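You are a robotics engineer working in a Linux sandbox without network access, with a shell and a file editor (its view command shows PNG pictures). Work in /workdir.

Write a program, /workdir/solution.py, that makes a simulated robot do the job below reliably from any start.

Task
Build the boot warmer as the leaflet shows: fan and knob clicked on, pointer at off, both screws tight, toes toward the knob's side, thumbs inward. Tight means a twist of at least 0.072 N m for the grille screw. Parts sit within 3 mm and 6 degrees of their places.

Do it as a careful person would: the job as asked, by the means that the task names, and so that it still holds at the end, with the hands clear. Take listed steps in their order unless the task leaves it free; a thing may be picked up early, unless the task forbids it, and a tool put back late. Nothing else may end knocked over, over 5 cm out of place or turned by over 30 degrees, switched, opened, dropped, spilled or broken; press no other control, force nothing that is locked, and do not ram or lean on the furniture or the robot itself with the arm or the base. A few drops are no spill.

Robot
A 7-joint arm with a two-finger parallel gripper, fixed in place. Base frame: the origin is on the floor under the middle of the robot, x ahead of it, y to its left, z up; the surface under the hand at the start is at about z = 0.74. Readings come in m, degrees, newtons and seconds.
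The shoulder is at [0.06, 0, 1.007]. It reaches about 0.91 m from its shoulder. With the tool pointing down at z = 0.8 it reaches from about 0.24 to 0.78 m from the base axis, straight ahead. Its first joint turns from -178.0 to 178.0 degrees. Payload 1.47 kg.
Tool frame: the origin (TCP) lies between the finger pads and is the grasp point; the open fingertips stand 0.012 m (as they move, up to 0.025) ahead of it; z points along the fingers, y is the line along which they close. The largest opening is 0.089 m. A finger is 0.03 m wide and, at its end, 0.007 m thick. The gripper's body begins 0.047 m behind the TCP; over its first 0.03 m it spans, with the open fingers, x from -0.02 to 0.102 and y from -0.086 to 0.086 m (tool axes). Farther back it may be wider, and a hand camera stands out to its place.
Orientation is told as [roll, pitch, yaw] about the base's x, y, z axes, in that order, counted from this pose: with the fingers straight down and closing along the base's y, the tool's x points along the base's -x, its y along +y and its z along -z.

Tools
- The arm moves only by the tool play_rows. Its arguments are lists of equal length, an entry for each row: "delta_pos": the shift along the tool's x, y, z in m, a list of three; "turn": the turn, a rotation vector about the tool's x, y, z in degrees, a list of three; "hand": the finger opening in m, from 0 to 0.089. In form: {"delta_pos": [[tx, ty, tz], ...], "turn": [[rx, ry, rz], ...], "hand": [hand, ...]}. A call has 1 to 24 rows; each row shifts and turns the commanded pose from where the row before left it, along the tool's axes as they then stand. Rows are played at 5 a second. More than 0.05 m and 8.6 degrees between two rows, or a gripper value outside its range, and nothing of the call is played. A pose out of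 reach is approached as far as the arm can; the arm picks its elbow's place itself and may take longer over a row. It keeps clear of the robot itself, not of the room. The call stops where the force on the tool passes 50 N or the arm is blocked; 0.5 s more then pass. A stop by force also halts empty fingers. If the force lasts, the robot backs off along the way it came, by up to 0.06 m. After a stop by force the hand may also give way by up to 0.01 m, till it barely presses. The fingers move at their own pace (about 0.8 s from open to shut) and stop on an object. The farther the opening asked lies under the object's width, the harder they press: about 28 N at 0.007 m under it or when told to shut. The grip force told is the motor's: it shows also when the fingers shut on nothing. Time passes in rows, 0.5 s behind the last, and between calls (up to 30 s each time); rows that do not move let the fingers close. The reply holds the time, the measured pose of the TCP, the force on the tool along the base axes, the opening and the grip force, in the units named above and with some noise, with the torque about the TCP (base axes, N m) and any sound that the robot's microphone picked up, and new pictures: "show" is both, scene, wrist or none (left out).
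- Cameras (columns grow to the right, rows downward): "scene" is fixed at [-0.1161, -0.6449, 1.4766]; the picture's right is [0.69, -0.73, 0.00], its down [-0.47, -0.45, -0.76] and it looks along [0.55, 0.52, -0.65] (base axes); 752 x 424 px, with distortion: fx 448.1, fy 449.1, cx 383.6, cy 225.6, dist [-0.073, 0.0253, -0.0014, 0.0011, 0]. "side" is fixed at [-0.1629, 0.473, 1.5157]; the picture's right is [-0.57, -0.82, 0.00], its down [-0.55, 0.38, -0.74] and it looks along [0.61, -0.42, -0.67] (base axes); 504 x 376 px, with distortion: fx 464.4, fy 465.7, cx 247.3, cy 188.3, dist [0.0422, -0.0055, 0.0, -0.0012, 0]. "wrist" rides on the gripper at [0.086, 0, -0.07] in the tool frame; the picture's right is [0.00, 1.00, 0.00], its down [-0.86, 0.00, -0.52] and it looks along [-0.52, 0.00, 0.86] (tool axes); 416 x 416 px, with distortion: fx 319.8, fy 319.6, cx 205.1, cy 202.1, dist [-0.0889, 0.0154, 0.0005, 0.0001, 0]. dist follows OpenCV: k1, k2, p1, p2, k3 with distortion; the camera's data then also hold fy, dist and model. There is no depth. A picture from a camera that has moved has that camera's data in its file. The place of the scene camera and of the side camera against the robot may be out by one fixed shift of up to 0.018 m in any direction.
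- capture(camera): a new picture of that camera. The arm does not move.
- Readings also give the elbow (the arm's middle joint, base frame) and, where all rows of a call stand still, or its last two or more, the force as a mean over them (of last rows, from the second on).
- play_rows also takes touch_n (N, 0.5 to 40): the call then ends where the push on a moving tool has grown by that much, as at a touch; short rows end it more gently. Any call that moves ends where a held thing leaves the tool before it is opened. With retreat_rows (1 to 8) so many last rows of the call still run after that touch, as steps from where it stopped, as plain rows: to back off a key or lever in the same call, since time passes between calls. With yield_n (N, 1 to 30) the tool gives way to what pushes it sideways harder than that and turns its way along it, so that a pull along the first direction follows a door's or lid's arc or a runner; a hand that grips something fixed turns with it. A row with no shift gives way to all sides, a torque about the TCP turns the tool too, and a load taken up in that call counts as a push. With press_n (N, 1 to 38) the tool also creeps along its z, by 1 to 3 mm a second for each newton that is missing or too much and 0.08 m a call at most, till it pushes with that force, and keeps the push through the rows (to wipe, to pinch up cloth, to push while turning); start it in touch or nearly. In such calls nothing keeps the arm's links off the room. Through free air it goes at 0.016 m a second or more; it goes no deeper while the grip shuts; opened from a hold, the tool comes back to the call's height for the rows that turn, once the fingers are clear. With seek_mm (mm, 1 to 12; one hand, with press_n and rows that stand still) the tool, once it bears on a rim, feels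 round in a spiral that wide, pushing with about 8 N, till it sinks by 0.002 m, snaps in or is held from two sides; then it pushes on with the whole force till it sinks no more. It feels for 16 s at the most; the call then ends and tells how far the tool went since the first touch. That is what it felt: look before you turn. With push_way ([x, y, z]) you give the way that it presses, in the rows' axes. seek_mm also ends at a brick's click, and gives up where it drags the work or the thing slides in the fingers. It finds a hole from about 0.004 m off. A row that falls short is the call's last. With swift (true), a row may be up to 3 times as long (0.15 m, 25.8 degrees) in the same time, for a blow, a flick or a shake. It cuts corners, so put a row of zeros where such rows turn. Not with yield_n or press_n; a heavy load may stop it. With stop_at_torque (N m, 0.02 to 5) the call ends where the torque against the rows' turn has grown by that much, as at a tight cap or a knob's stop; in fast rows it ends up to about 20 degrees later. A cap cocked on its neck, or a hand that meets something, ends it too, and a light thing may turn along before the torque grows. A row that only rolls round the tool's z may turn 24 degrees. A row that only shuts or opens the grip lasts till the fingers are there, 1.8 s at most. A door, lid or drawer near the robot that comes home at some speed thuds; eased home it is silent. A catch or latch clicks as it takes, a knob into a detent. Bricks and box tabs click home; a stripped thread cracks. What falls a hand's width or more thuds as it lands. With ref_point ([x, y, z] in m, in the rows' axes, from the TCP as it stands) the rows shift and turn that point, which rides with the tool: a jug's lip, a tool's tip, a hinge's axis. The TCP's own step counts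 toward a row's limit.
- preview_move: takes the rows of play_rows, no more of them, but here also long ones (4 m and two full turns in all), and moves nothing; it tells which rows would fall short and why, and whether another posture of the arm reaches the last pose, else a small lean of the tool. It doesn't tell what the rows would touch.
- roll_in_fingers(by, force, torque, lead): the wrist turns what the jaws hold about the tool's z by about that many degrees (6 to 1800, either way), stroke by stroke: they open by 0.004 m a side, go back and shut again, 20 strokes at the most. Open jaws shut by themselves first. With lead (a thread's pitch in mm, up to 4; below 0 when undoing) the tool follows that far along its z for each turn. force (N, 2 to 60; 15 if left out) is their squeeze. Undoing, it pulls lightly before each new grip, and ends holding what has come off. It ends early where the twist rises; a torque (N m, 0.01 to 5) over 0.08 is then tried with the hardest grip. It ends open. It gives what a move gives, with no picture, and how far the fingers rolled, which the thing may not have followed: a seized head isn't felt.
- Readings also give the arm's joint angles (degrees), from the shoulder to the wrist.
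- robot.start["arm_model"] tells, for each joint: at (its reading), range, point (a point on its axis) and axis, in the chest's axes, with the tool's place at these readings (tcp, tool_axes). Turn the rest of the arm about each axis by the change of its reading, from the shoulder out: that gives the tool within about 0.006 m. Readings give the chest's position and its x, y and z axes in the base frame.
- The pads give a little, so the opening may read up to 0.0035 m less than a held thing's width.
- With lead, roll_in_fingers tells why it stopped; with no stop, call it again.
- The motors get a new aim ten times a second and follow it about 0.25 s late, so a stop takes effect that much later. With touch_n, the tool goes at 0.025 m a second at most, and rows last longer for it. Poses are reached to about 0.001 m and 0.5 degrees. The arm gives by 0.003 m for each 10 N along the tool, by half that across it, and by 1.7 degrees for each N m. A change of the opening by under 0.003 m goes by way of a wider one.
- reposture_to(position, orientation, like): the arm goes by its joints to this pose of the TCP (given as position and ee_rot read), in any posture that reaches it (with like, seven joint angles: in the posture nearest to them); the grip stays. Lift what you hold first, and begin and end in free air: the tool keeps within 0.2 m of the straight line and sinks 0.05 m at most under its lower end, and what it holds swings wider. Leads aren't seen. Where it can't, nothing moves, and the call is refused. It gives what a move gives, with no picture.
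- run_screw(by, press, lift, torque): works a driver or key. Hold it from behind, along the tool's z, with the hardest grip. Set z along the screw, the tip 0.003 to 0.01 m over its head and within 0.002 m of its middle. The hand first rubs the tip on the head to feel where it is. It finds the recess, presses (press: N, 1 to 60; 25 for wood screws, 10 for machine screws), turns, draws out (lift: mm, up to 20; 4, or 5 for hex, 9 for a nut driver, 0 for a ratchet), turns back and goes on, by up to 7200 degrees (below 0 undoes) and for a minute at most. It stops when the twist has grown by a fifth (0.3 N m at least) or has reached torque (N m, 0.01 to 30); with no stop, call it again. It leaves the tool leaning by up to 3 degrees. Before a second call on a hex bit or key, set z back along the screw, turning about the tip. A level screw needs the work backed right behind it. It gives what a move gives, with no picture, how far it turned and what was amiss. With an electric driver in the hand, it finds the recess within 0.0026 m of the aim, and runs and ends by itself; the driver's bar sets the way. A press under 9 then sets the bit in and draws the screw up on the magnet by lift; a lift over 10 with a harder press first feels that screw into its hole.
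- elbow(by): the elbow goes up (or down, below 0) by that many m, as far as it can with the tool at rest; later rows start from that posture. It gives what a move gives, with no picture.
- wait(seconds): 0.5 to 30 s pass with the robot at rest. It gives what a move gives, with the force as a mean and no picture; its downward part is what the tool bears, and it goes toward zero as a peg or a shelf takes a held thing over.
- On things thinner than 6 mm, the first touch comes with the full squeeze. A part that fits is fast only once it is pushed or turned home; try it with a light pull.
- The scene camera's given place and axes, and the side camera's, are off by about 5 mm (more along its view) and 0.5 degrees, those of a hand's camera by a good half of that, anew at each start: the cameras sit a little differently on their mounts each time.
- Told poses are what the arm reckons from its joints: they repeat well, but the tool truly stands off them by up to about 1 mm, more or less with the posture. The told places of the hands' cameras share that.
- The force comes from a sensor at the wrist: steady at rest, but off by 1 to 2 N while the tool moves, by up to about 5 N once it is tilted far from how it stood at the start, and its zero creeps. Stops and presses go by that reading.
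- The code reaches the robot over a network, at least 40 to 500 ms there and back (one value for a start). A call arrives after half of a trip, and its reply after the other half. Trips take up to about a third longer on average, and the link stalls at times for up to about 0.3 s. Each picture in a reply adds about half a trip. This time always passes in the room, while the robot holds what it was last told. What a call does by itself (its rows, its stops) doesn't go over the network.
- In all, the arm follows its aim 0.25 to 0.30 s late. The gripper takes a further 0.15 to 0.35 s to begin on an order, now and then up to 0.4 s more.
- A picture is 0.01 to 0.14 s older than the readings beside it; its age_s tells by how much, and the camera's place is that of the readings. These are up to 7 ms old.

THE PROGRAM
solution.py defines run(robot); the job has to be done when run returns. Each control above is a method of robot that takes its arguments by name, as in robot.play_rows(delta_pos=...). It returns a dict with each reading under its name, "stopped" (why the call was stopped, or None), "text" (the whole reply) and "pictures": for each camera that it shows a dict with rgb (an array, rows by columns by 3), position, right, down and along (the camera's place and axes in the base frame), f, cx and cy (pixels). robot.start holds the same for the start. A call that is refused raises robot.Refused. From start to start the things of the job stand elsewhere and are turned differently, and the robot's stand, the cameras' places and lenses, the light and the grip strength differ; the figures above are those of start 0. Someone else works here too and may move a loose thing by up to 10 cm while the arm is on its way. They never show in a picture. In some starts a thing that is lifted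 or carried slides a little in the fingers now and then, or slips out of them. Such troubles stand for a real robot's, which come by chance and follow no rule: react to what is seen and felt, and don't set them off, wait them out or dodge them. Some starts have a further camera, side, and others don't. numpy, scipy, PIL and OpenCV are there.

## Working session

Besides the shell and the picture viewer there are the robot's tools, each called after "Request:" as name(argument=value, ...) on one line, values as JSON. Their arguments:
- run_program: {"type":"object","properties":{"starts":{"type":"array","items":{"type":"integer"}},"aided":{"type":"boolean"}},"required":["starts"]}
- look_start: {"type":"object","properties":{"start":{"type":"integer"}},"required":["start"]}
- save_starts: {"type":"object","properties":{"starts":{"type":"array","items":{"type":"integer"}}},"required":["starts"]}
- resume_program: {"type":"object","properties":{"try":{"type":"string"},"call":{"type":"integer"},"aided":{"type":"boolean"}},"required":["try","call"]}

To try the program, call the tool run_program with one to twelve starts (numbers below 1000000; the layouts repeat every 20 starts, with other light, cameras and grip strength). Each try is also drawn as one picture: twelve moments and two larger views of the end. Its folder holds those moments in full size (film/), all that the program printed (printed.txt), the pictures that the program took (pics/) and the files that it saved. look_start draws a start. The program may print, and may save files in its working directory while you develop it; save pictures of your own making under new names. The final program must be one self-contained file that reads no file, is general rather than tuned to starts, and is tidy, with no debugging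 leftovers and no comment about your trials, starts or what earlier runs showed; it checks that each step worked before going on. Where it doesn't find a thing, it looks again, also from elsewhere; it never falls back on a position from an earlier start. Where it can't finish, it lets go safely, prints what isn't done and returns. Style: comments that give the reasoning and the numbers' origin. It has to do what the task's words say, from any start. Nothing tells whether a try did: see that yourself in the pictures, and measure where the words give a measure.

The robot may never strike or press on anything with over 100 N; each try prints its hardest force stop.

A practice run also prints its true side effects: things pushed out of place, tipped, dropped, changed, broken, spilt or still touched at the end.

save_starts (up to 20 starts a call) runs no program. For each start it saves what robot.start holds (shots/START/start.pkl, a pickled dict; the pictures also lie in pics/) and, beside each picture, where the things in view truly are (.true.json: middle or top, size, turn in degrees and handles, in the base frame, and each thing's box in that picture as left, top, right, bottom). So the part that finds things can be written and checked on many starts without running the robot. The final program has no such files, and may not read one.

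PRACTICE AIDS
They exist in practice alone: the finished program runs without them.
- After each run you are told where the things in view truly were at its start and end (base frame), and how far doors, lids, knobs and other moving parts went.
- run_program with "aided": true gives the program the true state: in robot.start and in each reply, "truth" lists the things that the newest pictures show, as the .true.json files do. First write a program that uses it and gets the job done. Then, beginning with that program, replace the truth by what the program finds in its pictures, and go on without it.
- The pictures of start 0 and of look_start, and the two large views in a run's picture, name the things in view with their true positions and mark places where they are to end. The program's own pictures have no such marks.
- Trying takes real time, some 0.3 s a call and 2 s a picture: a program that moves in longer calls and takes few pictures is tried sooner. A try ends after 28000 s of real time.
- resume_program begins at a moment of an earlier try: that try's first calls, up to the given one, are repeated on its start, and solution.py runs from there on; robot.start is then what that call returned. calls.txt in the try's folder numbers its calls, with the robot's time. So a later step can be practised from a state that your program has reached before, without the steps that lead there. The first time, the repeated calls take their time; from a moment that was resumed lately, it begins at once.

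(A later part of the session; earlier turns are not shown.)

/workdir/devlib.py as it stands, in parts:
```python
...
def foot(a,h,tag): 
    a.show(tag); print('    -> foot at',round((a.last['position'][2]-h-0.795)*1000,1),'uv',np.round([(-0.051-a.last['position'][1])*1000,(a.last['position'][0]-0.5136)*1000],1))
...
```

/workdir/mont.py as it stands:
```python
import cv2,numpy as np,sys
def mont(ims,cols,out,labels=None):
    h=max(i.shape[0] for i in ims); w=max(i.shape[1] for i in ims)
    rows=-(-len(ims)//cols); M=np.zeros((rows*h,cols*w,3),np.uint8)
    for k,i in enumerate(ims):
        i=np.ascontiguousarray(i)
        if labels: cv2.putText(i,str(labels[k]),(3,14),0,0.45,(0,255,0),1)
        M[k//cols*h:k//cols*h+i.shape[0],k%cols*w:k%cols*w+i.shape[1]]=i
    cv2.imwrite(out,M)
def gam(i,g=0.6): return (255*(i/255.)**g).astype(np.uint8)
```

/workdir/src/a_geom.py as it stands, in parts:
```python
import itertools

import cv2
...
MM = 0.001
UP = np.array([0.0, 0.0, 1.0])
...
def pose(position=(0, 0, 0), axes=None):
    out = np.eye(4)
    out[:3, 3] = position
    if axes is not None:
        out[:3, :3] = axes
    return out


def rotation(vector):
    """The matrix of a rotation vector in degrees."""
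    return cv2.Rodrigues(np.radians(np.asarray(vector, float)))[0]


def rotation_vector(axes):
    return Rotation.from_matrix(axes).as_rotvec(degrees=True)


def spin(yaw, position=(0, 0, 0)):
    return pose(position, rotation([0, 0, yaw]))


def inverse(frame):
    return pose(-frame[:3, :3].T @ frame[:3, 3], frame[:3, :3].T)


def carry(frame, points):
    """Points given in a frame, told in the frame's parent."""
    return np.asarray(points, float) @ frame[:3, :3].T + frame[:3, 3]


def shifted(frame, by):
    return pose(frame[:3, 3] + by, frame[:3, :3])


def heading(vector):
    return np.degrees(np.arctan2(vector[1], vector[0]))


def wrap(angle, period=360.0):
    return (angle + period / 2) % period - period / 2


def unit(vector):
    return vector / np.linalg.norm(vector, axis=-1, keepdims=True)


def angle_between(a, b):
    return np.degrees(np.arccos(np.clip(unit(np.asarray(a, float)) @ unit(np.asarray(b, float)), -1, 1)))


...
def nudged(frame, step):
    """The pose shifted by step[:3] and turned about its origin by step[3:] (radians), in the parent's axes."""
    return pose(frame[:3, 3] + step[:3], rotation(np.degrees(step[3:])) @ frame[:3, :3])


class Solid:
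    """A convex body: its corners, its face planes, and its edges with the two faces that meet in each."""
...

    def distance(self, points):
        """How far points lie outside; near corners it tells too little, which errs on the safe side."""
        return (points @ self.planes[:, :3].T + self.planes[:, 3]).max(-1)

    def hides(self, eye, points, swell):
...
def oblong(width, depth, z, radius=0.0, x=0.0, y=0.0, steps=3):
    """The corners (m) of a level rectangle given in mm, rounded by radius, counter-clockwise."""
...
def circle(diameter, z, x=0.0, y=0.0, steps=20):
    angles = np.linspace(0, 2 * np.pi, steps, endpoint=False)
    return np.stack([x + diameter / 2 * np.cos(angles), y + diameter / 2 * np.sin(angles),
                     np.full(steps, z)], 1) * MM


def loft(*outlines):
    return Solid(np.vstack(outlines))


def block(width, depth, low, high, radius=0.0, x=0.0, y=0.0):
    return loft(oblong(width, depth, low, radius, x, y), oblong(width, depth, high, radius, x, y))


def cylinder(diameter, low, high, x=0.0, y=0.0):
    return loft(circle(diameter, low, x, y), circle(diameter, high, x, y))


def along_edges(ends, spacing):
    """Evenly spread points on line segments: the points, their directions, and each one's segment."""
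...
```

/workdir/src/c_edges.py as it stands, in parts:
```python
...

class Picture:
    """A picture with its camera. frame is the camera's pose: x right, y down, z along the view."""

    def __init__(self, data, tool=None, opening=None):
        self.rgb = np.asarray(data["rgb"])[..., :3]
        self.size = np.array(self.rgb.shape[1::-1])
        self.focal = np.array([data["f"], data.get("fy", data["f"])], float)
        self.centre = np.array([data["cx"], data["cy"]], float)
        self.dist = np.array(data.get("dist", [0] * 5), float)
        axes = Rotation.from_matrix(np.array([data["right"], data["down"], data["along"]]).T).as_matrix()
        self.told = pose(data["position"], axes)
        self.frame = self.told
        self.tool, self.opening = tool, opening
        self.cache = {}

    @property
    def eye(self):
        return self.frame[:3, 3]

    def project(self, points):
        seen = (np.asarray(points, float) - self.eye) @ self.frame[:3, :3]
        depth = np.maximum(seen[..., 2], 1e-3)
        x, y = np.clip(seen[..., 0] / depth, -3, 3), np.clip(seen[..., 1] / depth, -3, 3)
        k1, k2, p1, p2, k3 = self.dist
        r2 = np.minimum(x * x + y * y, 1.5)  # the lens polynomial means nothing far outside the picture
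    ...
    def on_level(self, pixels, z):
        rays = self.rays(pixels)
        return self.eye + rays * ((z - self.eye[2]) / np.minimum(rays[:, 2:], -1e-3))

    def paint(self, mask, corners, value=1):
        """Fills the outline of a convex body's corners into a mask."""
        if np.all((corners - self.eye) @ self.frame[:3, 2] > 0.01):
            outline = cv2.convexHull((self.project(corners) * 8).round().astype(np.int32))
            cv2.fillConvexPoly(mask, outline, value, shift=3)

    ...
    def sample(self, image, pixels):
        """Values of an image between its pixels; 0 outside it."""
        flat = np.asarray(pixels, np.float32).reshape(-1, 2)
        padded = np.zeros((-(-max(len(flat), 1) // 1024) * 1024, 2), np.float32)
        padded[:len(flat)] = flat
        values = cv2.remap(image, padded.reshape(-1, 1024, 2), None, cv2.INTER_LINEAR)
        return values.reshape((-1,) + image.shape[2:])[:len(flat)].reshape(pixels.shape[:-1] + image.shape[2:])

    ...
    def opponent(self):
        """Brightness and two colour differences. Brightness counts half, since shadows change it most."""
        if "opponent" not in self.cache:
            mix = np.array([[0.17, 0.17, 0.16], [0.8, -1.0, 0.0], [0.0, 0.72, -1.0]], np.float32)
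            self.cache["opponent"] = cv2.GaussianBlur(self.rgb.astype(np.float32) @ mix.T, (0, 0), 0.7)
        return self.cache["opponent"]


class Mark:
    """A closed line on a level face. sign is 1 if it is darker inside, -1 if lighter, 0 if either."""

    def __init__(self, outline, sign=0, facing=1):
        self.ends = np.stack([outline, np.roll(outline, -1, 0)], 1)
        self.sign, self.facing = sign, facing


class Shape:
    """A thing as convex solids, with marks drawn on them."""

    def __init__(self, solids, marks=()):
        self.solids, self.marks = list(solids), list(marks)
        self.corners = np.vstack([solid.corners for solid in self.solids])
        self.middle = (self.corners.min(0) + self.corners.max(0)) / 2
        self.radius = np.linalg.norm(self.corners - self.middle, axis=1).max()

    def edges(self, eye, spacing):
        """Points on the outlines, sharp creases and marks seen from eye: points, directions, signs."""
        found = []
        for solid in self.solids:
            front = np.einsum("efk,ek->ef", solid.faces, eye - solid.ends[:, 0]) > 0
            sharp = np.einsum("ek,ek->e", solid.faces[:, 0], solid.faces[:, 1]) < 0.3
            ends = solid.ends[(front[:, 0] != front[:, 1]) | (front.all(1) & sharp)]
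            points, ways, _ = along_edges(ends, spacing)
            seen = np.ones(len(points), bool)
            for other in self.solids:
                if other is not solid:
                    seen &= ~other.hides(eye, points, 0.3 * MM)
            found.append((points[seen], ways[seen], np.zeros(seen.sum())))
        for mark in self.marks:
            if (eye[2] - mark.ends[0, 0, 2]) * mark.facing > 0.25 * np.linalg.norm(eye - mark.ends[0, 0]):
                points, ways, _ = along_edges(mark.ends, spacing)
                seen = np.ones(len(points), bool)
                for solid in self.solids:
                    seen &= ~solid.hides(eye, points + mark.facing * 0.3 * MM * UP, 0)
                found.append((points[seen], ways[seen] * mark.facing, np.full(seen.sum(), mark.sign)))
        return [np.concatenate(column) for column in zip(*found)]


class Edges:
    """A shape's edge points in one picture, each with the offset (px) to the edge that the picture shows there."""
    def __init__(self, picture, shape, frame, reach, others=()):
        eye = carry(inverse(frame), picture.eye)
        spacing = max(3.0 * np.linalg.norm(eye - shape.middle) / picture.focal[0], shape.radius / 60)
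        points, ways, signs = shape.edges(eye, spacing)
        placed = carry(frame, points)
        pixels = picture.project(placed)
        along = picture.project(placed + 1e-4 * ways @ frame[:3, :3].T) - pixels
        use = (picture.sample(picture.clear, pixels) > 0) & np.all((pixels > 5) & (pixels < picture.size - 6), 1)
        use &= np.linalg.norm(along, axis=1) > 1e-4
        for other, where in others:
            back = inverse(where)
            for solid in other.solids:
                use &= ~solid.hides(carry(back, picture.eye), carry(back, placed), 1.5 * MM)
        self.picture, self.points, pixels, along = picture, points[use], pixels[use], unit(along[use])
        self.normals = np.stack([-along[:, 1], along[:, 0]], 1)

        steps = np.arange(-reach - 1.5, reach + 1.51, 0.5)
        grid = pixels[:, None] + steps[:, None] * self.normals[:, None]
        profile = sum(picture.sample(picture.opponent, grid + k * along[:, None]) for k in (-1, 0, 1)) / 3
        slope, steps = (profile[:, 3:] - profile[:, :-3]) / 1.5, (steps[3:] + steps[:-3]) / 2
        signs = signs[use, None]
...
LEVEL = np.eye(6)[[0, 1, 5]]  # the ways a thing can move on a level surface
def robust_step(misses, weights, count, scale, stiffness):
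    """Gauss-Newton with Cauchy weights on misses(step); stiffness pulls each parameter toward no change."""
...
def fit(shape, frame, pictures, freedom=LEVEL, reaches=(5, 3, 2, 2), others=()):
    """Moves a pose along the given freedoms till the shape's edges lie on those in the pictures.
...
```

View /workdir/v/a.png

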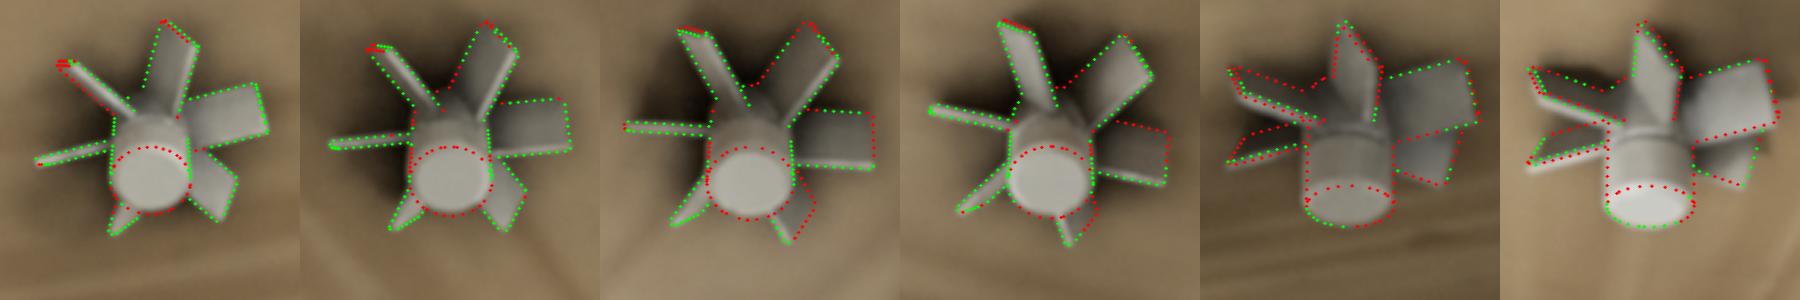

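```bash
cd /workdir
cat > src/d_parts.py <<'E'
# ---------------------------------------------------------------- the kit
# All sizes are in mm, measured from close pictures of the parts. A part's origin is the middle of its foot.

TABLE = 0.74
DECK = 55 * MM  # the base's top over the bench


class Grip:
    """Two opposite faces for the pads: the line of closing (degrees from the part's x), the width between
    the faces, their span sideways and upward, and how far their middle lies along the line of closing."""

    def __init__(self, way, width, span, height, middle=0.0, cost=0.0):
        self.axis = rotation([0, 0, way])[:, 0]
        self.width, self.cost = width * MM, cost
        sideways = np.cross(UP, self.axis)
        self.face = MM * np.array([middle * self.axis + s * sideways + z * UP
                                   for s in np.linspace(*span, 9) for z in np.linspace(*height, 13)])
        self.size = MM * np.array([span[1] - span[0], height[1] - height[0]])


def round_grips(width, height):
    return [Grip(way, width, (-1, 1), height) for way in range(0, 180, 30)]


class Kind:
    """A sort of thing. turns is how often it looks the same in one turn (0: round), and tinted lists
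    the solids that show its colour. stands are the poses in which it is laid out on the bench."""

    def __init__(self, name, count, colour, shape, turns, grips=(), tinted=None, stands=(np.eye(4),), body=None,
                 reversible=False):
        self.name, self.count, self.colour, self.shape, self.turns = name, count, colour, shape, turns
        self.grips, self.stands, self.body, self.reversible = grips, list(stands), body or shape, reversible
        self.tinted = range(len(shape.solids)) if tinted is None else tinted

    @functools.cached_property
    def falls(self):
        """The other poses in which it can come to rest: on those faces of its hull that hold its middle lowest."""
        planes = Solid(self.shape.corners).planes
        heights = -(planes[:, :3] @ self.shape.middle + planes[:, 3])
        taken, found = [-stand[2, :3] for stand in self.stands], []
        for index in np.argsort(heights):
            down = planes[index, :3]
            if heights[index] > heights[planes[:, :3] @ down > np.cos(np.radians(25))].min() + 1e-6:
                continue
            twins = [rotation([0, 0, turn]) @ down for turn in np.arange(0, 360, 360 / (self.turns or 36))]
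            twins += [twin * [1, -1, -1] for twin in twins] * self.reversible
            if all(angle_between(twin, other) > 20 for twin in twins for other in taken):
                taken.append(down)
                axes = Rotation.align_vectors([-UP], [down])[0].as_matrix()
                found.append(pose(UP * -(self.shape.corners @ axes[2]).min(), axes))
        return found


def tube_kind(name, width, depth, height):
    shape = Shape([loft(*[oblong(width - inset, depth - inset, z, 3.5)
                          for inset, z in [(2, 0), (0, 3.5), (0, height - 3.5), (2, height)]])],
                  [Mark(oblong(width - 6.8, depth - 6.8, z), 1, facing) for z, facing in [(height, 1), (0, -1)]])
    return Kind(name, 2, "grey", shape, 2, reversible=True,
                grips=[Grip(90, depth, (4 - width / 2, width / 2 - 4), (4, height - 4)),
                       Grip(0, width, (4 - depth / 2, depth / 2 - 4), (4, height - 4))])


def driver_section(diameter, behind):
    return circle(diameter, -behind, steps=16)


FAN = Kind("fan wheel", 1, "grey", Shape(
    [loft(circle(16, 0), circle(16, 23), circle(14, 24))]
    + [Solid(carry(spin(turn), np.vstack([oblong(17.6, 1.5, 0.5, x=15.8, y=3), oblong(17.6, 1.5, 10.2, x=15.8, y=-3)])))
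       for turn in range(0, 360, 60)]), 6, round_grips(16, (12, 23)))
FILTER = Kind("filter pad", 1, "green", Shape(
    [loft(*[oblong(side, side, z) for side, z in [(54.4, 0), (58, 1.8), (58, 14.2), (54.4, 16)]])]), 4,
    [Grip(way, 58, (-27, 27), (2, 14)) for way in (0, 90)], reversible=True)
GRILLE = Kind("grille", 1, "grey", Shape(
    [block(66, 66, 0, 12), block(22, 108, 0, 4), block(8, 36, 12, 25)],
    [Mark(oblong(58, 4.4, 12, y=8.9 * slot)) for slot in range(-3, 4)] + [Mark(circle(6.2, 4, y=y)) for y in (-44, 44)]),
    2, [Grip(0, 8, (-17, 17), (13, 24)), Grip(90, 36, (-3, 3), (13, 24), cost=1.5),
        Grip(0, 66, (-31, 31), (1, 11), cost=1.5)])
# A screw stands on its tip, on the bench or 7 mm higher in a hole of the wooden block.
SCREW = Kind("screw", 2, "grey", Shape([loft(circle(8.7, 16), circle(8.7, 18.3), circle(6, 20)), cylinder(4.8, 0, 16)]),
             0, round_grips(8.7, (16, 18.5)))
IN_BLOCK = 7 * MM
# The knob's pointer is the white bar toward its -x.
KNOB = Kind("knob", 1, "orange", Shape([loft(circle(32, 0), circle(32, 18.3), circle(30, 20))],
                                       [Mark(oblong(14, 4, 20, x=-8.8), -1)]), 1, round_grips(32, (2, 18)))
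POD = Kind("scent pod", 2, "purple", Shape([block(40, 30, 0, 12), block(6, 16, 12, 36)]), 2,
           [Grip(0, 6, (-7, 7), (22, 35)), Grip(90, 16, (-2, 2), (22, 35), cost=0.5),
            Grip(90, 30, (-18, 18), (1, 11), cost=1), Grip(0, 40, (-13, 13), (1, 11), cost=1)])
BOOT_TUBE = tube_kind("boot tube", 40, 30, 110)
GLOVE_TUBE = tube_kind("glove tube", 25, 19, 65)
COLLAR = Kind("drip collar", 2, "blue", Shape([block(58, 50, 0, 12, 4)],
                                              [Mark(oblong(51.6, 43.6, 12)), Mark(oblong(41.5, 31.5, 0), facing=-1)]), 2,
              [Grip(90, 50, (-25, 25), (1, 11)), Grip(0, 58, (-21, 21), (1, 11))])
# The boot nozzle's toe is toward its -y, the glove nozzle's thumb toward its +x.
BOOT = Kind("boot nozzle", 2, "orange", Shape(
    [block(46, 36, 0, 24, 1.5), loft(oblong(46, 36, 24, 1.5), oblong(47.2, 52.3, 42, 13.6, y=-5.8),
                                     oblong(32.8, 61, 55.8, 16.3, y=-21.7), oblong(27.3, 32.3, 60, 10.5, y=-32))],
    [Mark(oblong(2, 18, 60, x=x, y=-31.7), 1) for x in (-6, 0, 6)]), 1,
    [Grip(0, 47, (-16, 14), (10, 44)), Grip(90, 72.6, (-5, 5), (40, 57), middle=-15.9, cost=4)])
GLOVE = Kind("glove nozzle", 2, "yellow", Shape(
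    [block(30.5, 26, 0, 19.2, 1.5),
     loft(oblong(30.5, 26, 19.2, 1.5), oblong(38, 17.8, 44.3, 4.7), oblong(28.9, 10.3, 64.5, 2), oblong(17.3, 8.2, 70, 3.5)),
     loft(*[carry(pose(np.array(end) * MM, rotation([0, 40.5, 0])), circle(11, 0, steps=12))
            for end in [(14.5, 0, 29), (29.3, 0, 46.3)]])]), 1,
    [Grip(90, 26, (-13, 13), (2, 19)), Grip(0, 52.5, (-3, 3), (39, 47), middle=7.2, cost=4)])
# The driver's origin is where the shaft leaves the handle, and its z runs to the tip. Neck and cap are yellow.
# It lies on handle and tip, which sets its axis 13.3 mm high and 3.2 degrees downhill.
SHAFT = 101 * MM
DRIVER = Kind("screwdriver", 1, "yellow", Shape(
    [loft(*[driver_section(*section) for section in sections]) for sections in [
        [(19.4, 0), (26.4, 5), (24, 22)], [(33, 83), (32, 92), (26.7, 97.5), (13.6, 100.5)],
        [(24, 22), (31.8, 44), (33, 83)], [(1, -101), (5.5, -96), (5.5, 0)]]]), 1,
    tinted=(0, 1), stands=[pose(UP * 13.3 * MM, rotation([0, 93.2, 0]))])
BLOCK = Kind("wooden block", 1, "pale", Shape([block(80, 36, 0, 16, 4)], [Mark(circle(4.6, 16, x), 1) for x in (-20, 20)]), 2)

# Large things are looked for first, so that a piece of one is not taken for a small one.
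LOOSE_KINDS = [BOOT, GLOVE, DRIVER, FILTER, COLLAR, POD, KNOB, BOOT_TUBE, GRILLE, FAN, GLOVE_TUBE, BLOCK, SCREW]

# The base's origin is the middle of its top; its knob is toward -y. The fingers can enter the fan's pocket.
BOOT_SOCKETS, GLOVE_SOCKETS = [(-92, 51), (92, 51)], [(-92, -40), (92, -40)]
POCKET, SCREW_HOLES, KNOB_SHAFT = (0, 15), [(0, -29), (0, 59)], (0, -66)
BASE = Kind("base", 1, "dark", Shape(
    [block(270, 180, -55, 0, 14)],
    [Mark(oblong(40.8, 30.8, 0, 0, *at), 1) for at in BOOT_SOCKETS] + [Mark(oblong(25.8, 19.8, 0, 0, *at), 1) for at in GLOVE_SOCKETS]
    + [Mark(oblong(58.8, 58.8, 0, 0, *POCKET), 1)]), 1,
    body=Shape([block(106, 180, -55, 0, x=x) for x in (-82, 82)] + [block(58, 76, -55, 0, y=-52), block(58, 46, -55, 0, y=67),
                                                                    block(58, 58, -55, -33, y=15)]))
# The leaflet is an A3 card that leans back by 30 degrees; its origin is the middle of its lower edge.
LEAN = np.tan(np.radians(30))
LEAFLET = Kind("leaflet", 1, "grey", Shape([loft(oblong(420, 3, 0, y=1.5), oblong(420, 3, 257, y=1.5 + 257 * LEAN))]), 1,
               body=Shape([loft(oblong(424, 220, 0, y=108), oblong(424, 70, 262, y=33 + 262 * LEAN))]))
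E
python - <<'E'
s=open('/workdir/src/a_geom.py').read()
s=s.replace("import itertools\n","import functools\nimport itertools\n")
open('/workdir/src/a_geom.py','w').write(s)
s=open('/workdir/src/c_edges.py').read()
s=s.replace('''        for other, where in others:
            back = inverse(where)
            for solid in other.solids:
''','''        for other, where in others:
            back = inverse(where)
            for solid in other.solids if picture.overlap(shape, frame, other, where) else ():
''')
s=s.replace('''    @property
    def clear(self):''','''    def overlap(self, shape, frame, other, where):
        """Whether the spheres round two shapes overlap as seen from here."""
        one, two = carry(frame, shape.middle) - self.eye, carry(where, other.middle) - self.eye
        spans = np.arcsin(np.minimum([shape.radius / np.linalg.norm(one), other.radius / np.linalg.norm(two)], 1))
        return spans[1] > 1.5 or angle_between(one, two) < np.degrees(spans.sum())

    def shows(self, points):
        """The share of the points that lie in the picture, clear of the fingers."""
        ahead = (points - self.eye) @ self.frame[:3, 2] > 0.02
        return np.mean(ahead & (self.sample(self.clear, self.project(points)) > 0))

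    @property
    def clear(self):''')
s=s.replace('''        return self.cache["opponent"]

''','''        return self.cache["opponent"]

    @property
    def tint(self):
        """log(R/G), log(G/B) and log brightness, each less the wood's, which takes out colour cast and exposure."""
        if "tint" not in self.cache:
            logs = np.log(cv2.GaussianBlur(self.rgb.astype(np.float32), (0, 0), 0.7) + 6)
            tint = np.dstack([logs[..., 0] - logs[..., 1], logs[..., 1] - logs[..., 2], logs.mean(2)])
            woody = np.all(np.abs(tint - WOOD) < [0.15, 0.2, 0.9], 2)
            self.cache["tint"] = tint - (np.median(tint[woody], 0) if woody.mean() > 0.04 else WOOD).astype(np.float32)
        return self.cache["tint"]

    def likeness(self, colour):
        """From 0 to 1 for each pixel, how much it looks like that colour."""
        if colour not in self.cache:
            hue, light = self.tint[..., :2], self.tint[..., 2]
            if colour in ("wood", "pale"):
                value = ramp(np.linalg.norm(hue - np.float32([0.02, 0.04]), axis=2), 0.28, 0.18)
                if colour == "pale":
                    around = cv2.medianBlur(np.uint8(np.clip(128 + 80 * np.where(value > 0.5, light, 0), 0, 255)), 121)
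                    value = value * ramp(light - (around.astype(np.float32) - 128) / 80, 0.08, 0.25)
            else:
                aim = np.float32(TINTS["grey" if colour == "dark" else colour])
                along = hue @ aim / (aim @ aim)
                aside = np.linalg.norm(hue - along[..., None] * aim, axis=2)
                if colour in ("grey", "dark"):
                    value = ramp(along, 0.35, 0.7) * ramp(along, 2.0, 1.6) * ramp(aside, 0.22, 0.12)
                    value = value * (ramp(light, -1.1, -0.7) if colour == "grey" else ramp(light, -0.2, -0.5))
                else:
                    start = 0.45 if colour == "blue" else 0.25  # grey lies a third of the way from wood to blue
                    value = ramp(along, start, start + 0.25) * ramp(aside / np.maximum(along, 0.3) / np.linalg.norm(aim), 0.45, 0.25)
            self.cache[colour] = value.astype(np.float32)
        return self.cache[colour]

''')
s=s.replace('''class Picture:
''','''# The wood's usual tint (see Picture.tint), and the parts' hues against it as measured in the hand camera.
WOOD = np.array([0.22, 0.36, 4.7])
TINTS = {"grey": (-0.19, -0.28), "blue": (-0.6, -0.85), "purple": (0.25, -1.05), "orange": (0.43, 0.5),
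         "yellow": (-0.04, 0.8), "green": (-0.85, 0.19)}


def ramp(value, none, full):
    return np.clip((value - none) / (full - none), 0, 1)


class Picture:
''',1)
open('/workdir/src/c_edges.py','w').write(s)
E
cat > src/e_find.py <<'E'
# ---------------------------------------------------------------- finding things

CELL = 5 * MM
CHART = np.stack(np.meshgrid(np.arange(-0.5, 1.1, CELL), np.arange(-1.0, 1.1, CELL)), -1)  # a plan of the room's near part


def chart(pictures, z, colour):
    """How a colour shows on the level z in plan: its mean and its best over the pictures that see each cell."""
    points = np.dstack([CHART, np.full(CHART.shape[:2], z)])
    total, count, best = np.zeros((3,) + CHART.shape[:2], np.float32)
    for picture in pictures:
        pixels = picture.project(points)
        ahead = unit(points - picture.eye) @ picture.frame[:3, 2] > 0.65
        seen = ahead * (picture.sample(picture.clear, pixels) > 0)
        value = seen * picture.sample(picture.likeness(colour), pixels)
        total, count, best = total + value, count + seen, np.maximum(best, value)
    return np.where(count > 0, total / np.maximum(count, 1), 0.5), np.where(count > 0, best, 0.5)


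def best_match(probes, yaws, allowed):
    """The level pose at which sets of probe points (plan, points) read most from their plans, and the mean reading."""
    best = (-np.inf, None)
    for yaw in yaws:
        total = 0
        for plan, points in probes:
            cells = np.round(carry(spin(yaw), points)[:, :2] / CELL).astype(int)
            half = np.abs(cells).max()
            kernel = np.zeros((2 * half + 1,) * 2, np.float32)
            np.add.at(kernel, (cells[:, 1] + half, cells[:, 0] + half), 1 / len(cells) / len(probes))
            total = total + cv2.filter2D(plan.astype(np.float32), -1, kernel)
        cell = np.unravel_index(np.argmax(total * allowed), allowed.shape)
        if total[cell] > best[0]:
            best = (total[cell], spin(yaw, [*CHART[cell], TABLE]))
    return best[::-1]


def around(outline, spacing=CELL):
    return along_edges(Mark(outline).ends, spacing)[0]


def sight_base(pictures):
    """The base's rough pose, but for a half turn: a dark oblong with wood all round. Also how well that fits, up to 1."""
    top = np.vstack([around(oblong(270 - inset, 180 - inset, 0)) for inset in (20, 50, 110)])
    probes = [(chart(pictures, TABLE + DECK, "dark")[0], top),
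              (chart(pictures, TABLE + DECK, "wood")[1], around(oblong(300, 210, 0)))]
    frame, match = best_match(probes, range(0, 180, 4), np.linalg.norm(CHART, axis=2) < 0.85)
    return shifted(frame, DECK * UP), match


def find_base(pictures, others=()):
    """The base's pose from the hand's pictures; the sockets tell which way round it stands."""
    rough = sight_base(pictures)[0]
    return max((fit(BASE.shape, rough @ spin(turn), pictures, reaches=(10, 6, 4, 3, 2), others=others) for turn in (0, 180)),
               key=lambda found: found[1])


def find_leaflet(pictures, base):
    """The leaflet's pose: a leaning oblong that hides the wood, somewhere behind the base."""
    across = np.linspace(-0.2, 0.2, 60)
    probes = [(chart(pictures, TABLE, "wood")[1], np.array([[x, -0.012, 0] for x in across]))]
    for height in (0.01, 0.06, 0.12):
        wood = chart(pictures, TABLE + height, "wood")[0]
        probes += [(1 - wood, np.array([[x, height * LEAN, 0] for x in across])),
                   (wood, np.array([[x, height * LEAN, 0] for x in (-0.23, -0.22, 0.22, 0.23)]))]
    outward = unit(base[:2, 3])
    behind = (CHART - base[:2, 3]) @ outward
    frame, _ = best_match(probes, heading(outward) - 90 + np.arange(-40, 41, 2), (behind > 0.1) & (behind < 0.45))
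    return fit(LEAFLET.shape, frame, pictures, reaches=(6, 4, 3, 2))


def calibrate(pictures, base):
    """Where the hand camera truly sits against its told place, and the base's pose, from views of the base."""
    mount = np.eye(4)
    # The camera is off by about 3 mm and 0.3 degrees; so much costs as much as a third of a pixel.
    stiffness = np.array([1e4] * 3 + [4e3] * 3 + [1.0] * 3)
    for reach in (8, 6, 4, 3, 2, 2):
        edges = [Edges(picture, BASE.shape, base, reach) for picture in pictures]

        def misses(step):
            for picture in pictures:
                picture.frame = picture.told @ nudged(mount, step[:6])
            return np.concatenate([e.misses(nudged(base, step[6:] @ LEVEL)) for e in edges])

        step = robust_step(misses, np.concatenate([e.weights for e in edges]), 9, max(0.4, reach / 5), stiffness)
        misses(step)
        mount, base = nudged(mount, step[:6]), nudged(base, step[6:] @ LEVEL)
    return mount, base


class Thing:
    def __init__(self, kind, frame, score=1.0):
        self.kind, self.frame, self.score = kind, frame, score
        self.fitted = False  # whether it has been built in

    @property
    def middle(self):
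        return carry(self.frame, self.kind.shape.middle)


def stamp(picture, kind, frame):
    """A thing drawn small: the corner of its patch in the picture, where it shows its colour, and a ring round it."""
    pixels = [picture.project(carry(frame, solid.corners)) for solid in kind.shape.solids]
    corner = np.floor(np.vstack(pixels).min(0)).astype(int) - 5
    size = np.ceil(np.vstack(pixels).max(0)).astype(int) + 6 - corner
    patch = np.zeros(size[::-1], np.uint8)
    eye = carry(inverse(frame), picture.eye)
    outlines = [(outline, 2 if index in kind.tinted else 1) for index, outline in enumerate(pixels)]
    outlines += [(picture.project(carry(frame, mark.ends[:, 0])), 1) for mark in kind.shape.marks
                 if (eye[2] - mark.ends[0, 0, 2]) * mark.facing > 0]
    for outline, value in outlines:
        cv2.fillConvexPoly(patch, cv2.convexHull(((outline - corner) * 8).round().astype(np.int32)), value, shift=3)
    return corner, patch == 2, (cv2.dilate(patch, np.ones((9, 9), np.uint8)) > 0) & (patch == 0)


def window(image, corner, shape, outside):
    """A patch of an image, which may reach over its border."""
    shift = np.float32([[1, 0, -corner[0]], [0, 1, -corner[1]]])
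    return cv2.warpAffine(image, shift, tuple(map(int, shape[::-1])), flags=cv2.INTER_NEAREST, borderValue=outside)


def colour_match(kind, frame, pictures, open_masks):
    """How much of a thing's outline its colour fills, less how much of the ring round it, where the masks are open."""
    sums = np.zeros(4)
    for picture, mask in zip(pictures, open_masks):
        corner, inside, ring = stamp(picture, kind, frame)
        value = window(picture.likeness(kind.colour), corner, inside.shape, 0)
        counted = window(mask, corner, inside.shape, 0) > 0
        sums += [value[inside & counted].sum(), (inside & counted).sum(), value[ring & counted].sum(), (ring & counted).sum()]
        sums[1] += 0.15 * (inside & ~counted).sum()  # what is hidden is poor evidence
    return sums[0] / max(sums[1], 1) - sums[2] / max(sums[3], 1)


def guesses(picture, mask, kind, rests, level):
    """Rough poses of a kind in one picture: its drawing, at every turn, is slid over each patch of its colour."""
    value = np.where(mask > 0, picture.likeness(kind.colour), 0.3).astype(np.float32)
    patches = cv2.morphologyEx(np.uint8(value > 0.5), cv2.MORPH_CLOSE, np.ones((3, 3), np.uint8))
    _, _, stats, centres = cv2.connectedComponentsWithStats(patches)
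    found = []
    for (left, top, width, height, area), centre in zip(stats[1:], centres[1:]):
        for rest in rests if area >= 5 else ():
            tinted = np.vstack([kind.shape.solids[index].corners for index in kind.tinted[:1 if kind is DRIVER else None]])
            anchor = (tinted.min(0) + tinted.max(0)) / 2
            z = level + carry(rest, anchor)[2]
            spot = picture.on_level(centre, z)[0]
            if np.linalg.norm(spot - picture.eye) > 0.7:
                continue
            upright = rest[2, 2] > 0.99
            period = 360 / kind.turns if upright and kind.turns else 1 if upright else 360
            peaks = []
            for yaw in np.arange(0, period, 12):
                turned = spin(yaw) @ rest
                frame = shifted(turned, spot - carry(turned, anchor))
                corner, inside, ring = stamp(picture, kind, frame)
                if not 0.2 * inside.sum() < area < 5 * inside.sum() + 60:
                    if yaw == 0 and not 0.1 * inside.sum() < area < 10 * inside.sum() + 60:
                        break
                    continue
                play = np.array([width, height]) // 2 + 3
                scores = cv2.matchTemplate(window(value, corner - play, np.add(inside.shape, 2 * play[::-1]), 0.3),
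                                           np.float32(inside / inside.sum() - ring / ring.sum()), cv2.TM_CCORR)
                _, score, _, at = cv2.minMaxLoc(scores)
                peaks.append((score, yaw, shifted(frame, picture.on_level(centre + at - play, z)[0] - spot)))
            kept = []
            for score, yaw, frame in sorted(peaks, key=lambda peak: -peak[0]):
                if score > 0.2 and len(kept) < 2 and all(abs(wrap(yaw - other, period)) > 0.24 * period for other in kept):
                    kept.append(yaw)
                    found.append((score, frame))
    return found


class Bench:
    """What is known to stand on the bench."""

    def __init__(self, base, leaflet, pictures):
        self.base, self.leaflet, self.things = Thing(BASE, base), Thing(LEAFLET, leaflet), []
        # The bench top is the hull of the wood that adjoins the base.
        self.bare = chart(pictures, TABLE, "wood")[1] > 0.6
        _, labels = cv2.connectedComponents(cv2.morphologyEx(np.uint8(self.bare), cv2.MORPH_OPEN, np.ones((3, 3), np.uint8)))
        near = np.bincount(labels[np.linalg.norm(CHART - base[:2, 3], axis=2) < 0.3])
        cells = CHART[np.isin(labels, 1 + np.flatnonzero(near[1:] > 100))]
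        self.top = Solid([[x, y, z] for x, y in cells[ConvexHull(cells).vertices] for z in (TABLE - 1, TABLE + 1)])

    def all(self, but=()):
        return [thing for thing in [self.base, self.leaflet] + self.things if thing not in but]

    def shapes(self, but=()):
        return [(thing.kind.shape, thing.frame) for thing in self.all(but)]

    def of(self, kind):
        return [thing for thing in self.things if thing.kind is kind]

    def unexplained(self, picture, but=(), held=()):
        """1 where a picture shows the bench top and no known thing."""
        if "bench" not in picture.cache:
            grid = np.dstack(np.meshgrid(*[np.arange(1.5, size, 4) for size in picture.size]))
            over = self.top.distance(picture.on_level(grid, TABLE + 0.01)).reshape(grid.shape[:2]) < 0
            picture.cache["bench"] = cv2.resize(np.uint8(over), None, fx=4, fy=4)[:picture.size[1], :picture.size[0]]
        known = np.zeros_like(picture.clear)
        for shape, frame in self.shapes(but) + list(held):
            for solid in shape.solids:
                picture.paint(known, carry(frame, solid.corners))
        return picture.clear & picture.cache["bench"] & (1 - cv2.dilate(known, np.ones((5, 5), np.uint8)))

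    def judge(self, kind, frame, pictures, masks, but=(), freedom=LEVEL, reaches=(5, 3, 2)):
        """A rough pose refined in the pictures that show it, as a thing with a score up to 1."""
        used = [index for index, picture in enumerate(pictures) if picture.shows(carry(frame, kind.shape.corners)) > 0.6]
        used = sorted(used, key=lambda index: np.linalg.norm(pictures[index].eye - frame[:3, 3]))[:4]
        if not used:
            return Thing(kind, frame, 0.0)
        pictures, masks = [pictures[index] for index in used], [masks[index] for index in used]
        frame, share = fit(kind.shape, frame, pictures, freedom, reaches, self.shapes(but))
        thing = Thing(kind, frame, np.sqrt(share * max(colour_match(kind, frame, pictures, masks), 0)))
        thing.note = (round(share, 2), round(colour_match(kind, frame, pictures, masks), 2), len(used))
        return thing

    def clashes(self, thing):
        """Whether a thing would stand off the bench or inside another."""
        points = carry(thing.frame, np.vstack([thing.kind.shape.corners, thing.kind.shape.middle]))
        return self.top.distance(thing.middle) > 0 or any(
            other.kind.body.distance(carry(inverse(other.frame), points)).min() < -4 * MM
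            for other in self.all() if {other.kind, thing.kind} != {BLOCK, SCREW})

    def search(self, pictures, kinds=LOOSE_KINDS, fallen=False, log=None):
        """Adds what the pictures show of the things that are missing, as laid out or also as they may have fallen."""
        for kind in kinds:
            if len(self.of(kind)) >= kind.count:
                continue
            blocks = self.of(BLOCK) if kind is SCREW else []
            masks = [self.unexplained(picture, blocks) for picture in pictures]
            rough = [guess for picture, mask in zip(pictures, masks)
                     for guess in guesses(picture, mask, kind, kind.stands + kind.falls * fallen, TABLE)]
            rough += [(1.0, holder.frame @ pose([x * MM, 0, IN_BLOCK])) for holder in blocks for x in (-20, 20)]
            tried, found = [], []
            for _, frame in sorted(rough, key=lambda guess: -guess[0]):
                if len(tried) < (60 if fallen else 16) and not any(alike(kind, frame, other) for other in tried):
                    tried.append(frame)
                    found.append(self.judge(kind, frame, pictures, masks))
            for thing in sorted(found, key=lambda thing: -thing.score):
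                ok = thing.score > 0.35 and len(self.of(kind)) < kind.count and not self.clashes(thing) \
                    and all(np.linalg.norm(thing.middle - other.middle) > 0.008 for other in self.of(kind))
                if log is not None:
                    log.append((thing, ok))
                if ok:
                    self.things.append(thing)


def twins(kind):
    """The poses, in its own frame, in which a thing looks the same."""
    turns = [spin(turn) for turn in np.arange(0, 360, 360 / (kind.turns or 12))]
    over = pose(2 * kind.shape.middle[2] * UP, rotation([180, 0, 0]))
    return turns + [turn @ over for turn in turns] * kind.reversible


def alike(kind, one, other, shift=4 * MM, turn=15):
    """Whether two poses of a thing are much the same."""
    if np.linalg.norm(carry(one, kind.shape.middle) - carry(other, kind.shape.middle)) > shift:
        return False
    between = (inverse(one) @ other)[:3, :3]
    return max(np.sum(twin[:3, :3] * between) for twin in twins(kind)) > 1 + 2 * np.cos(np.radians(turn))
E
python - <<'E'
s=open('/workdir/src/c_edges.py').read()
s=s.replace('''    def edges(self, eye, spacing):''','''    def distance(self, points):
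        return np.min([solid.distance(points) for solid in self.solids], 0)

    def edges(self, eye, spacing):''')
open('/workdir/src/c_edges.py','w').write(s)
E
cat > lib.py <<'E'
import sys,glob,pickle,json,time
for _f in sorted(glob.glob('/workdir/src/*.py')): exec(compile(open(_f).read(),_f,'exec'))
from mont import mont,gam
def cam_in_tool(st):
    m=st['arm_model']; A=np.array(st['chest axes']).T
    T=pose(A@m['tcp']+st['chest position'],Rotation.from_matrix(A@np.array(m['tool_axes']).T).as_matrix())
    return inverse(T)@Picture(st['pictures']['wrist']).told
CIT=cam_in_tool(pickle.load(open('/workdir/shots/0/start.pkl','rb')))
def load(f,mount=np.eye(4)):
    o=pickle.load(open(f,'rb')); p=Picture(o['pictures']['wrist'],None,o.get('arm',{}).get('opening',0.089))
    p.tool=p.told@inverse(CIT); p.frame=p.told@mount; p.truth=o.get('truth',[]); return p
def overlay(p,shape,frame,size=280,g=0.75,others=(),half=None):
    c=p.project(carry(frame,shape.middle)); u=p.project(carry(frame,shape.corners)); h=half or max(18,np.abs(u-c).max()*1.15); k=size/2/h
    im=cv2.warpAffine(gam(p.rgb,g)[...,::-1].copy(),np.array([[k,0,size/2-k*c[0]],[0,k,size/2-k*c[1]]]),(size,size),flags=cv2.INTER_CUBIC)
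    e=Edges(p,shape,frame,2,others)
    for q,w,o in zip(p.project(carry(frame,e.points)),e.weights,e.offsets):
        cv2.circle(im,tuple(((q-c)*k*8+size*4).astype(int)),8,(0,255,0) if abs(o)<.7 and w>.3 else (0,0,255),-1,cv2.LINE_AA,3)
    return im
def draw(p,shapes,g=0.8):
    im=gam(p.rgb,g)[...,::-1].copy()
    for sh,F in shapes:
        if p.shows(carry(F,sh.corners))==0: continue
        e=Edges(p,sh,F,2,[s for s in shapes if s[1] is not F])
        for q,w,o in zip(p.project(carry(F,e.points)),e.weights,e.offsets): cv2.circle(im,tuple((q*8).astype(int)),4,(0,255,0) if abs(o)<1 and w>.3 else (0,0,255),-1,cv2.LINE_AA,3)
    return im
def xyy(F): return (np.round(F[:3,3]*1000,1).tolist(),round(float(heading(F[:,0])),1))
E
cat > t1.py <<'E'
from lib import *
for s in range(20):
    st=pickle.load(open(f'shots/{s}/start.pkl','rb')); t=time.time()
    F,m=sight_base([Picture(st['pictures']['scene'])]); print(s,xyy(F),round(float(m),2),round(time.time()-t,1),end=' | ')
print()
for s in (4,7,11,15):
    t=time.time(); S=[load(f) for f in sorted(glob.glob(f'runs/029_start{s}/s??.pkl'))]; Bv=[load(f) for f in sorted(glob.glob(f'runs/029_start{s}/b?.pkl'))]
    B,sh=find_base(S); print(s,xyy(B),round(sh,2)); M,B=calibrate(Bv,B); print('  cal',xyy(B),(M[:3,3]*1000).round(2),rotation_vector(M[:3,:3]).round(2),[xyy(fit(BASE.shape,B,[p])[0]) for p in Bv])
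    for p in S: p.frame=p.told@M
    Lf,sh=find_leaflet(S,B); print('  leaf',xyy(Lf),round(sh,2),round(time.time()-t,1)); pickle.dump((M,B,Lf),open(f'runs/029_start{s}/cal.p','wb'))
mont([draw(p,[(BASE.shape,B),(LEAFLET.shape,Lf)]) for p in Bv+S[6:9]+S[2:3]],4,'v/a.png')
E
python t1.py
```

```text
0 ([515.0, -70.0, 795.0], 92.0) 0.83 1.3 | 1 ([505.0, -30.0, 795.0], 92.0) 0.92 1.2 | 2 ([415.0, 365.0, 795.0], 136.0) 0.89 1.4 | 3 ([510.0, 90.0, 795.0], 92.0) 0.95 1.5 | 4 ([505.0, 5.0, 795.0], 92.0) 0.98 1.6 | 5 ([485.0, -55.0, 795.0], 92.0) 0.89 1.3 | 6 ([500.0, -160.0, 795.0], 88.0) 0.93 1.3 | 7 ([430.0, 410.0, 795.0], 132.0) 0.92 1.2 | 8 ([425.0, 360.0, 795.0], 136.0) 0.95 1.2 | 9 ([480.0, -80.0, 795.0], 92.0) 0.78 1.2 | 10 ([445.0, 350.0, 795.0], 132.0) 0.89 2.0 | 11 ([540.0, 265.0, 795.0], 136.0) 0.78 2.1 | 12 ([505.0, 280.0, 795.0], 136.0) 0.89 1.4 | 13 ([505.0, -30.0, 795.0], 88.0) 0.9 1.3 | 14 ([620.0, -95.0, 795.0], 88.0) 1.0 1.3 | 15 ([530.0, -45.0, 795.0], 96.0) 0.74 1.3 | 16 ([435.0, 360.0, 795.0], 136.0) 0.97 1.2 | 17 ([395.0, 375.0, 795.0], 136.0) 0.9 1.8 | 18 ([420.0, 380.0, 795.0], 136.0) 0.89 1.5 | 19 ([510.0, 295.0, 795.0], 136.0) 0.87 1.6 | 
4 ([515.6, 0.7, 795.0], -89.7) 0.6
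  cal ([514.4, -1.0, 795.0], -90.2) [ 1.25  0.26 -1.56] [-0.14 -0.    0.8 ] [([514.4, -1.0, 795.0], -90.2), ([514.5, -1.2, 795.0], -90.2), ([514.4, -0.8, 795.0], -90.2), ([514.4, -1.1, 795.0], -90.2)]
  leaf ([746.3, -50.5, 740.0], -83.1) 0.59 7.4
7 ([469.8, 397.9, 795.0], -44.9) 0.49
  cal ([468.3, 399.2, 795.0], -45.5) [ 0.09 -1.07 -4.32] [-0.27 -0.23  0.42] [([468.3, 399.1, 795.0], -45.4), ([468.5, 399.1, 795.0], -45.5), ([468.3, 399.2, 795.0], -45.5), ([468.3, 399.3, 795.0], -45.4)]
  leaf ([638.7, 515.5, 740.0], -44.1) 0.58 7.3
11 ([543.6, 257.1, 795.0], -45.1) 0.5
  cal ([540.0, 257.1, 795.0], -44.8) [ 0.15  3.87 -2.45] [ 0.02 -0.18  0.07] [([539.8, 257.0, 795.0], -44.8), ([540.1, 257.2, 795.0], -44.8), ([539.9, 257.1, 795.0], -44.7), ([539.9, 257.3, 795.0], -44.8)]
  leaf ([728.5, 361.6, 740.0], -39.6) 0.72 7.1
15 ([564.5, -52.2, 795.0], -90.1) 0.74
  cal ([564.5, -50.2, 795.0], -90.5) [-0.21  1.58 -1.05] [ 0.09 -0.33  0.44] [([564.4, -50.2, 795.0], -90.4), ([564.6, -50.2, 795.0], -90.5), ([564.4, -50.2, 795.0], -90.4), ([564.6, -50.2, 795.0], -90.5)]
  leaf ([776.6, -91.2, 740.0], -85.5) 0.5 6.2
```

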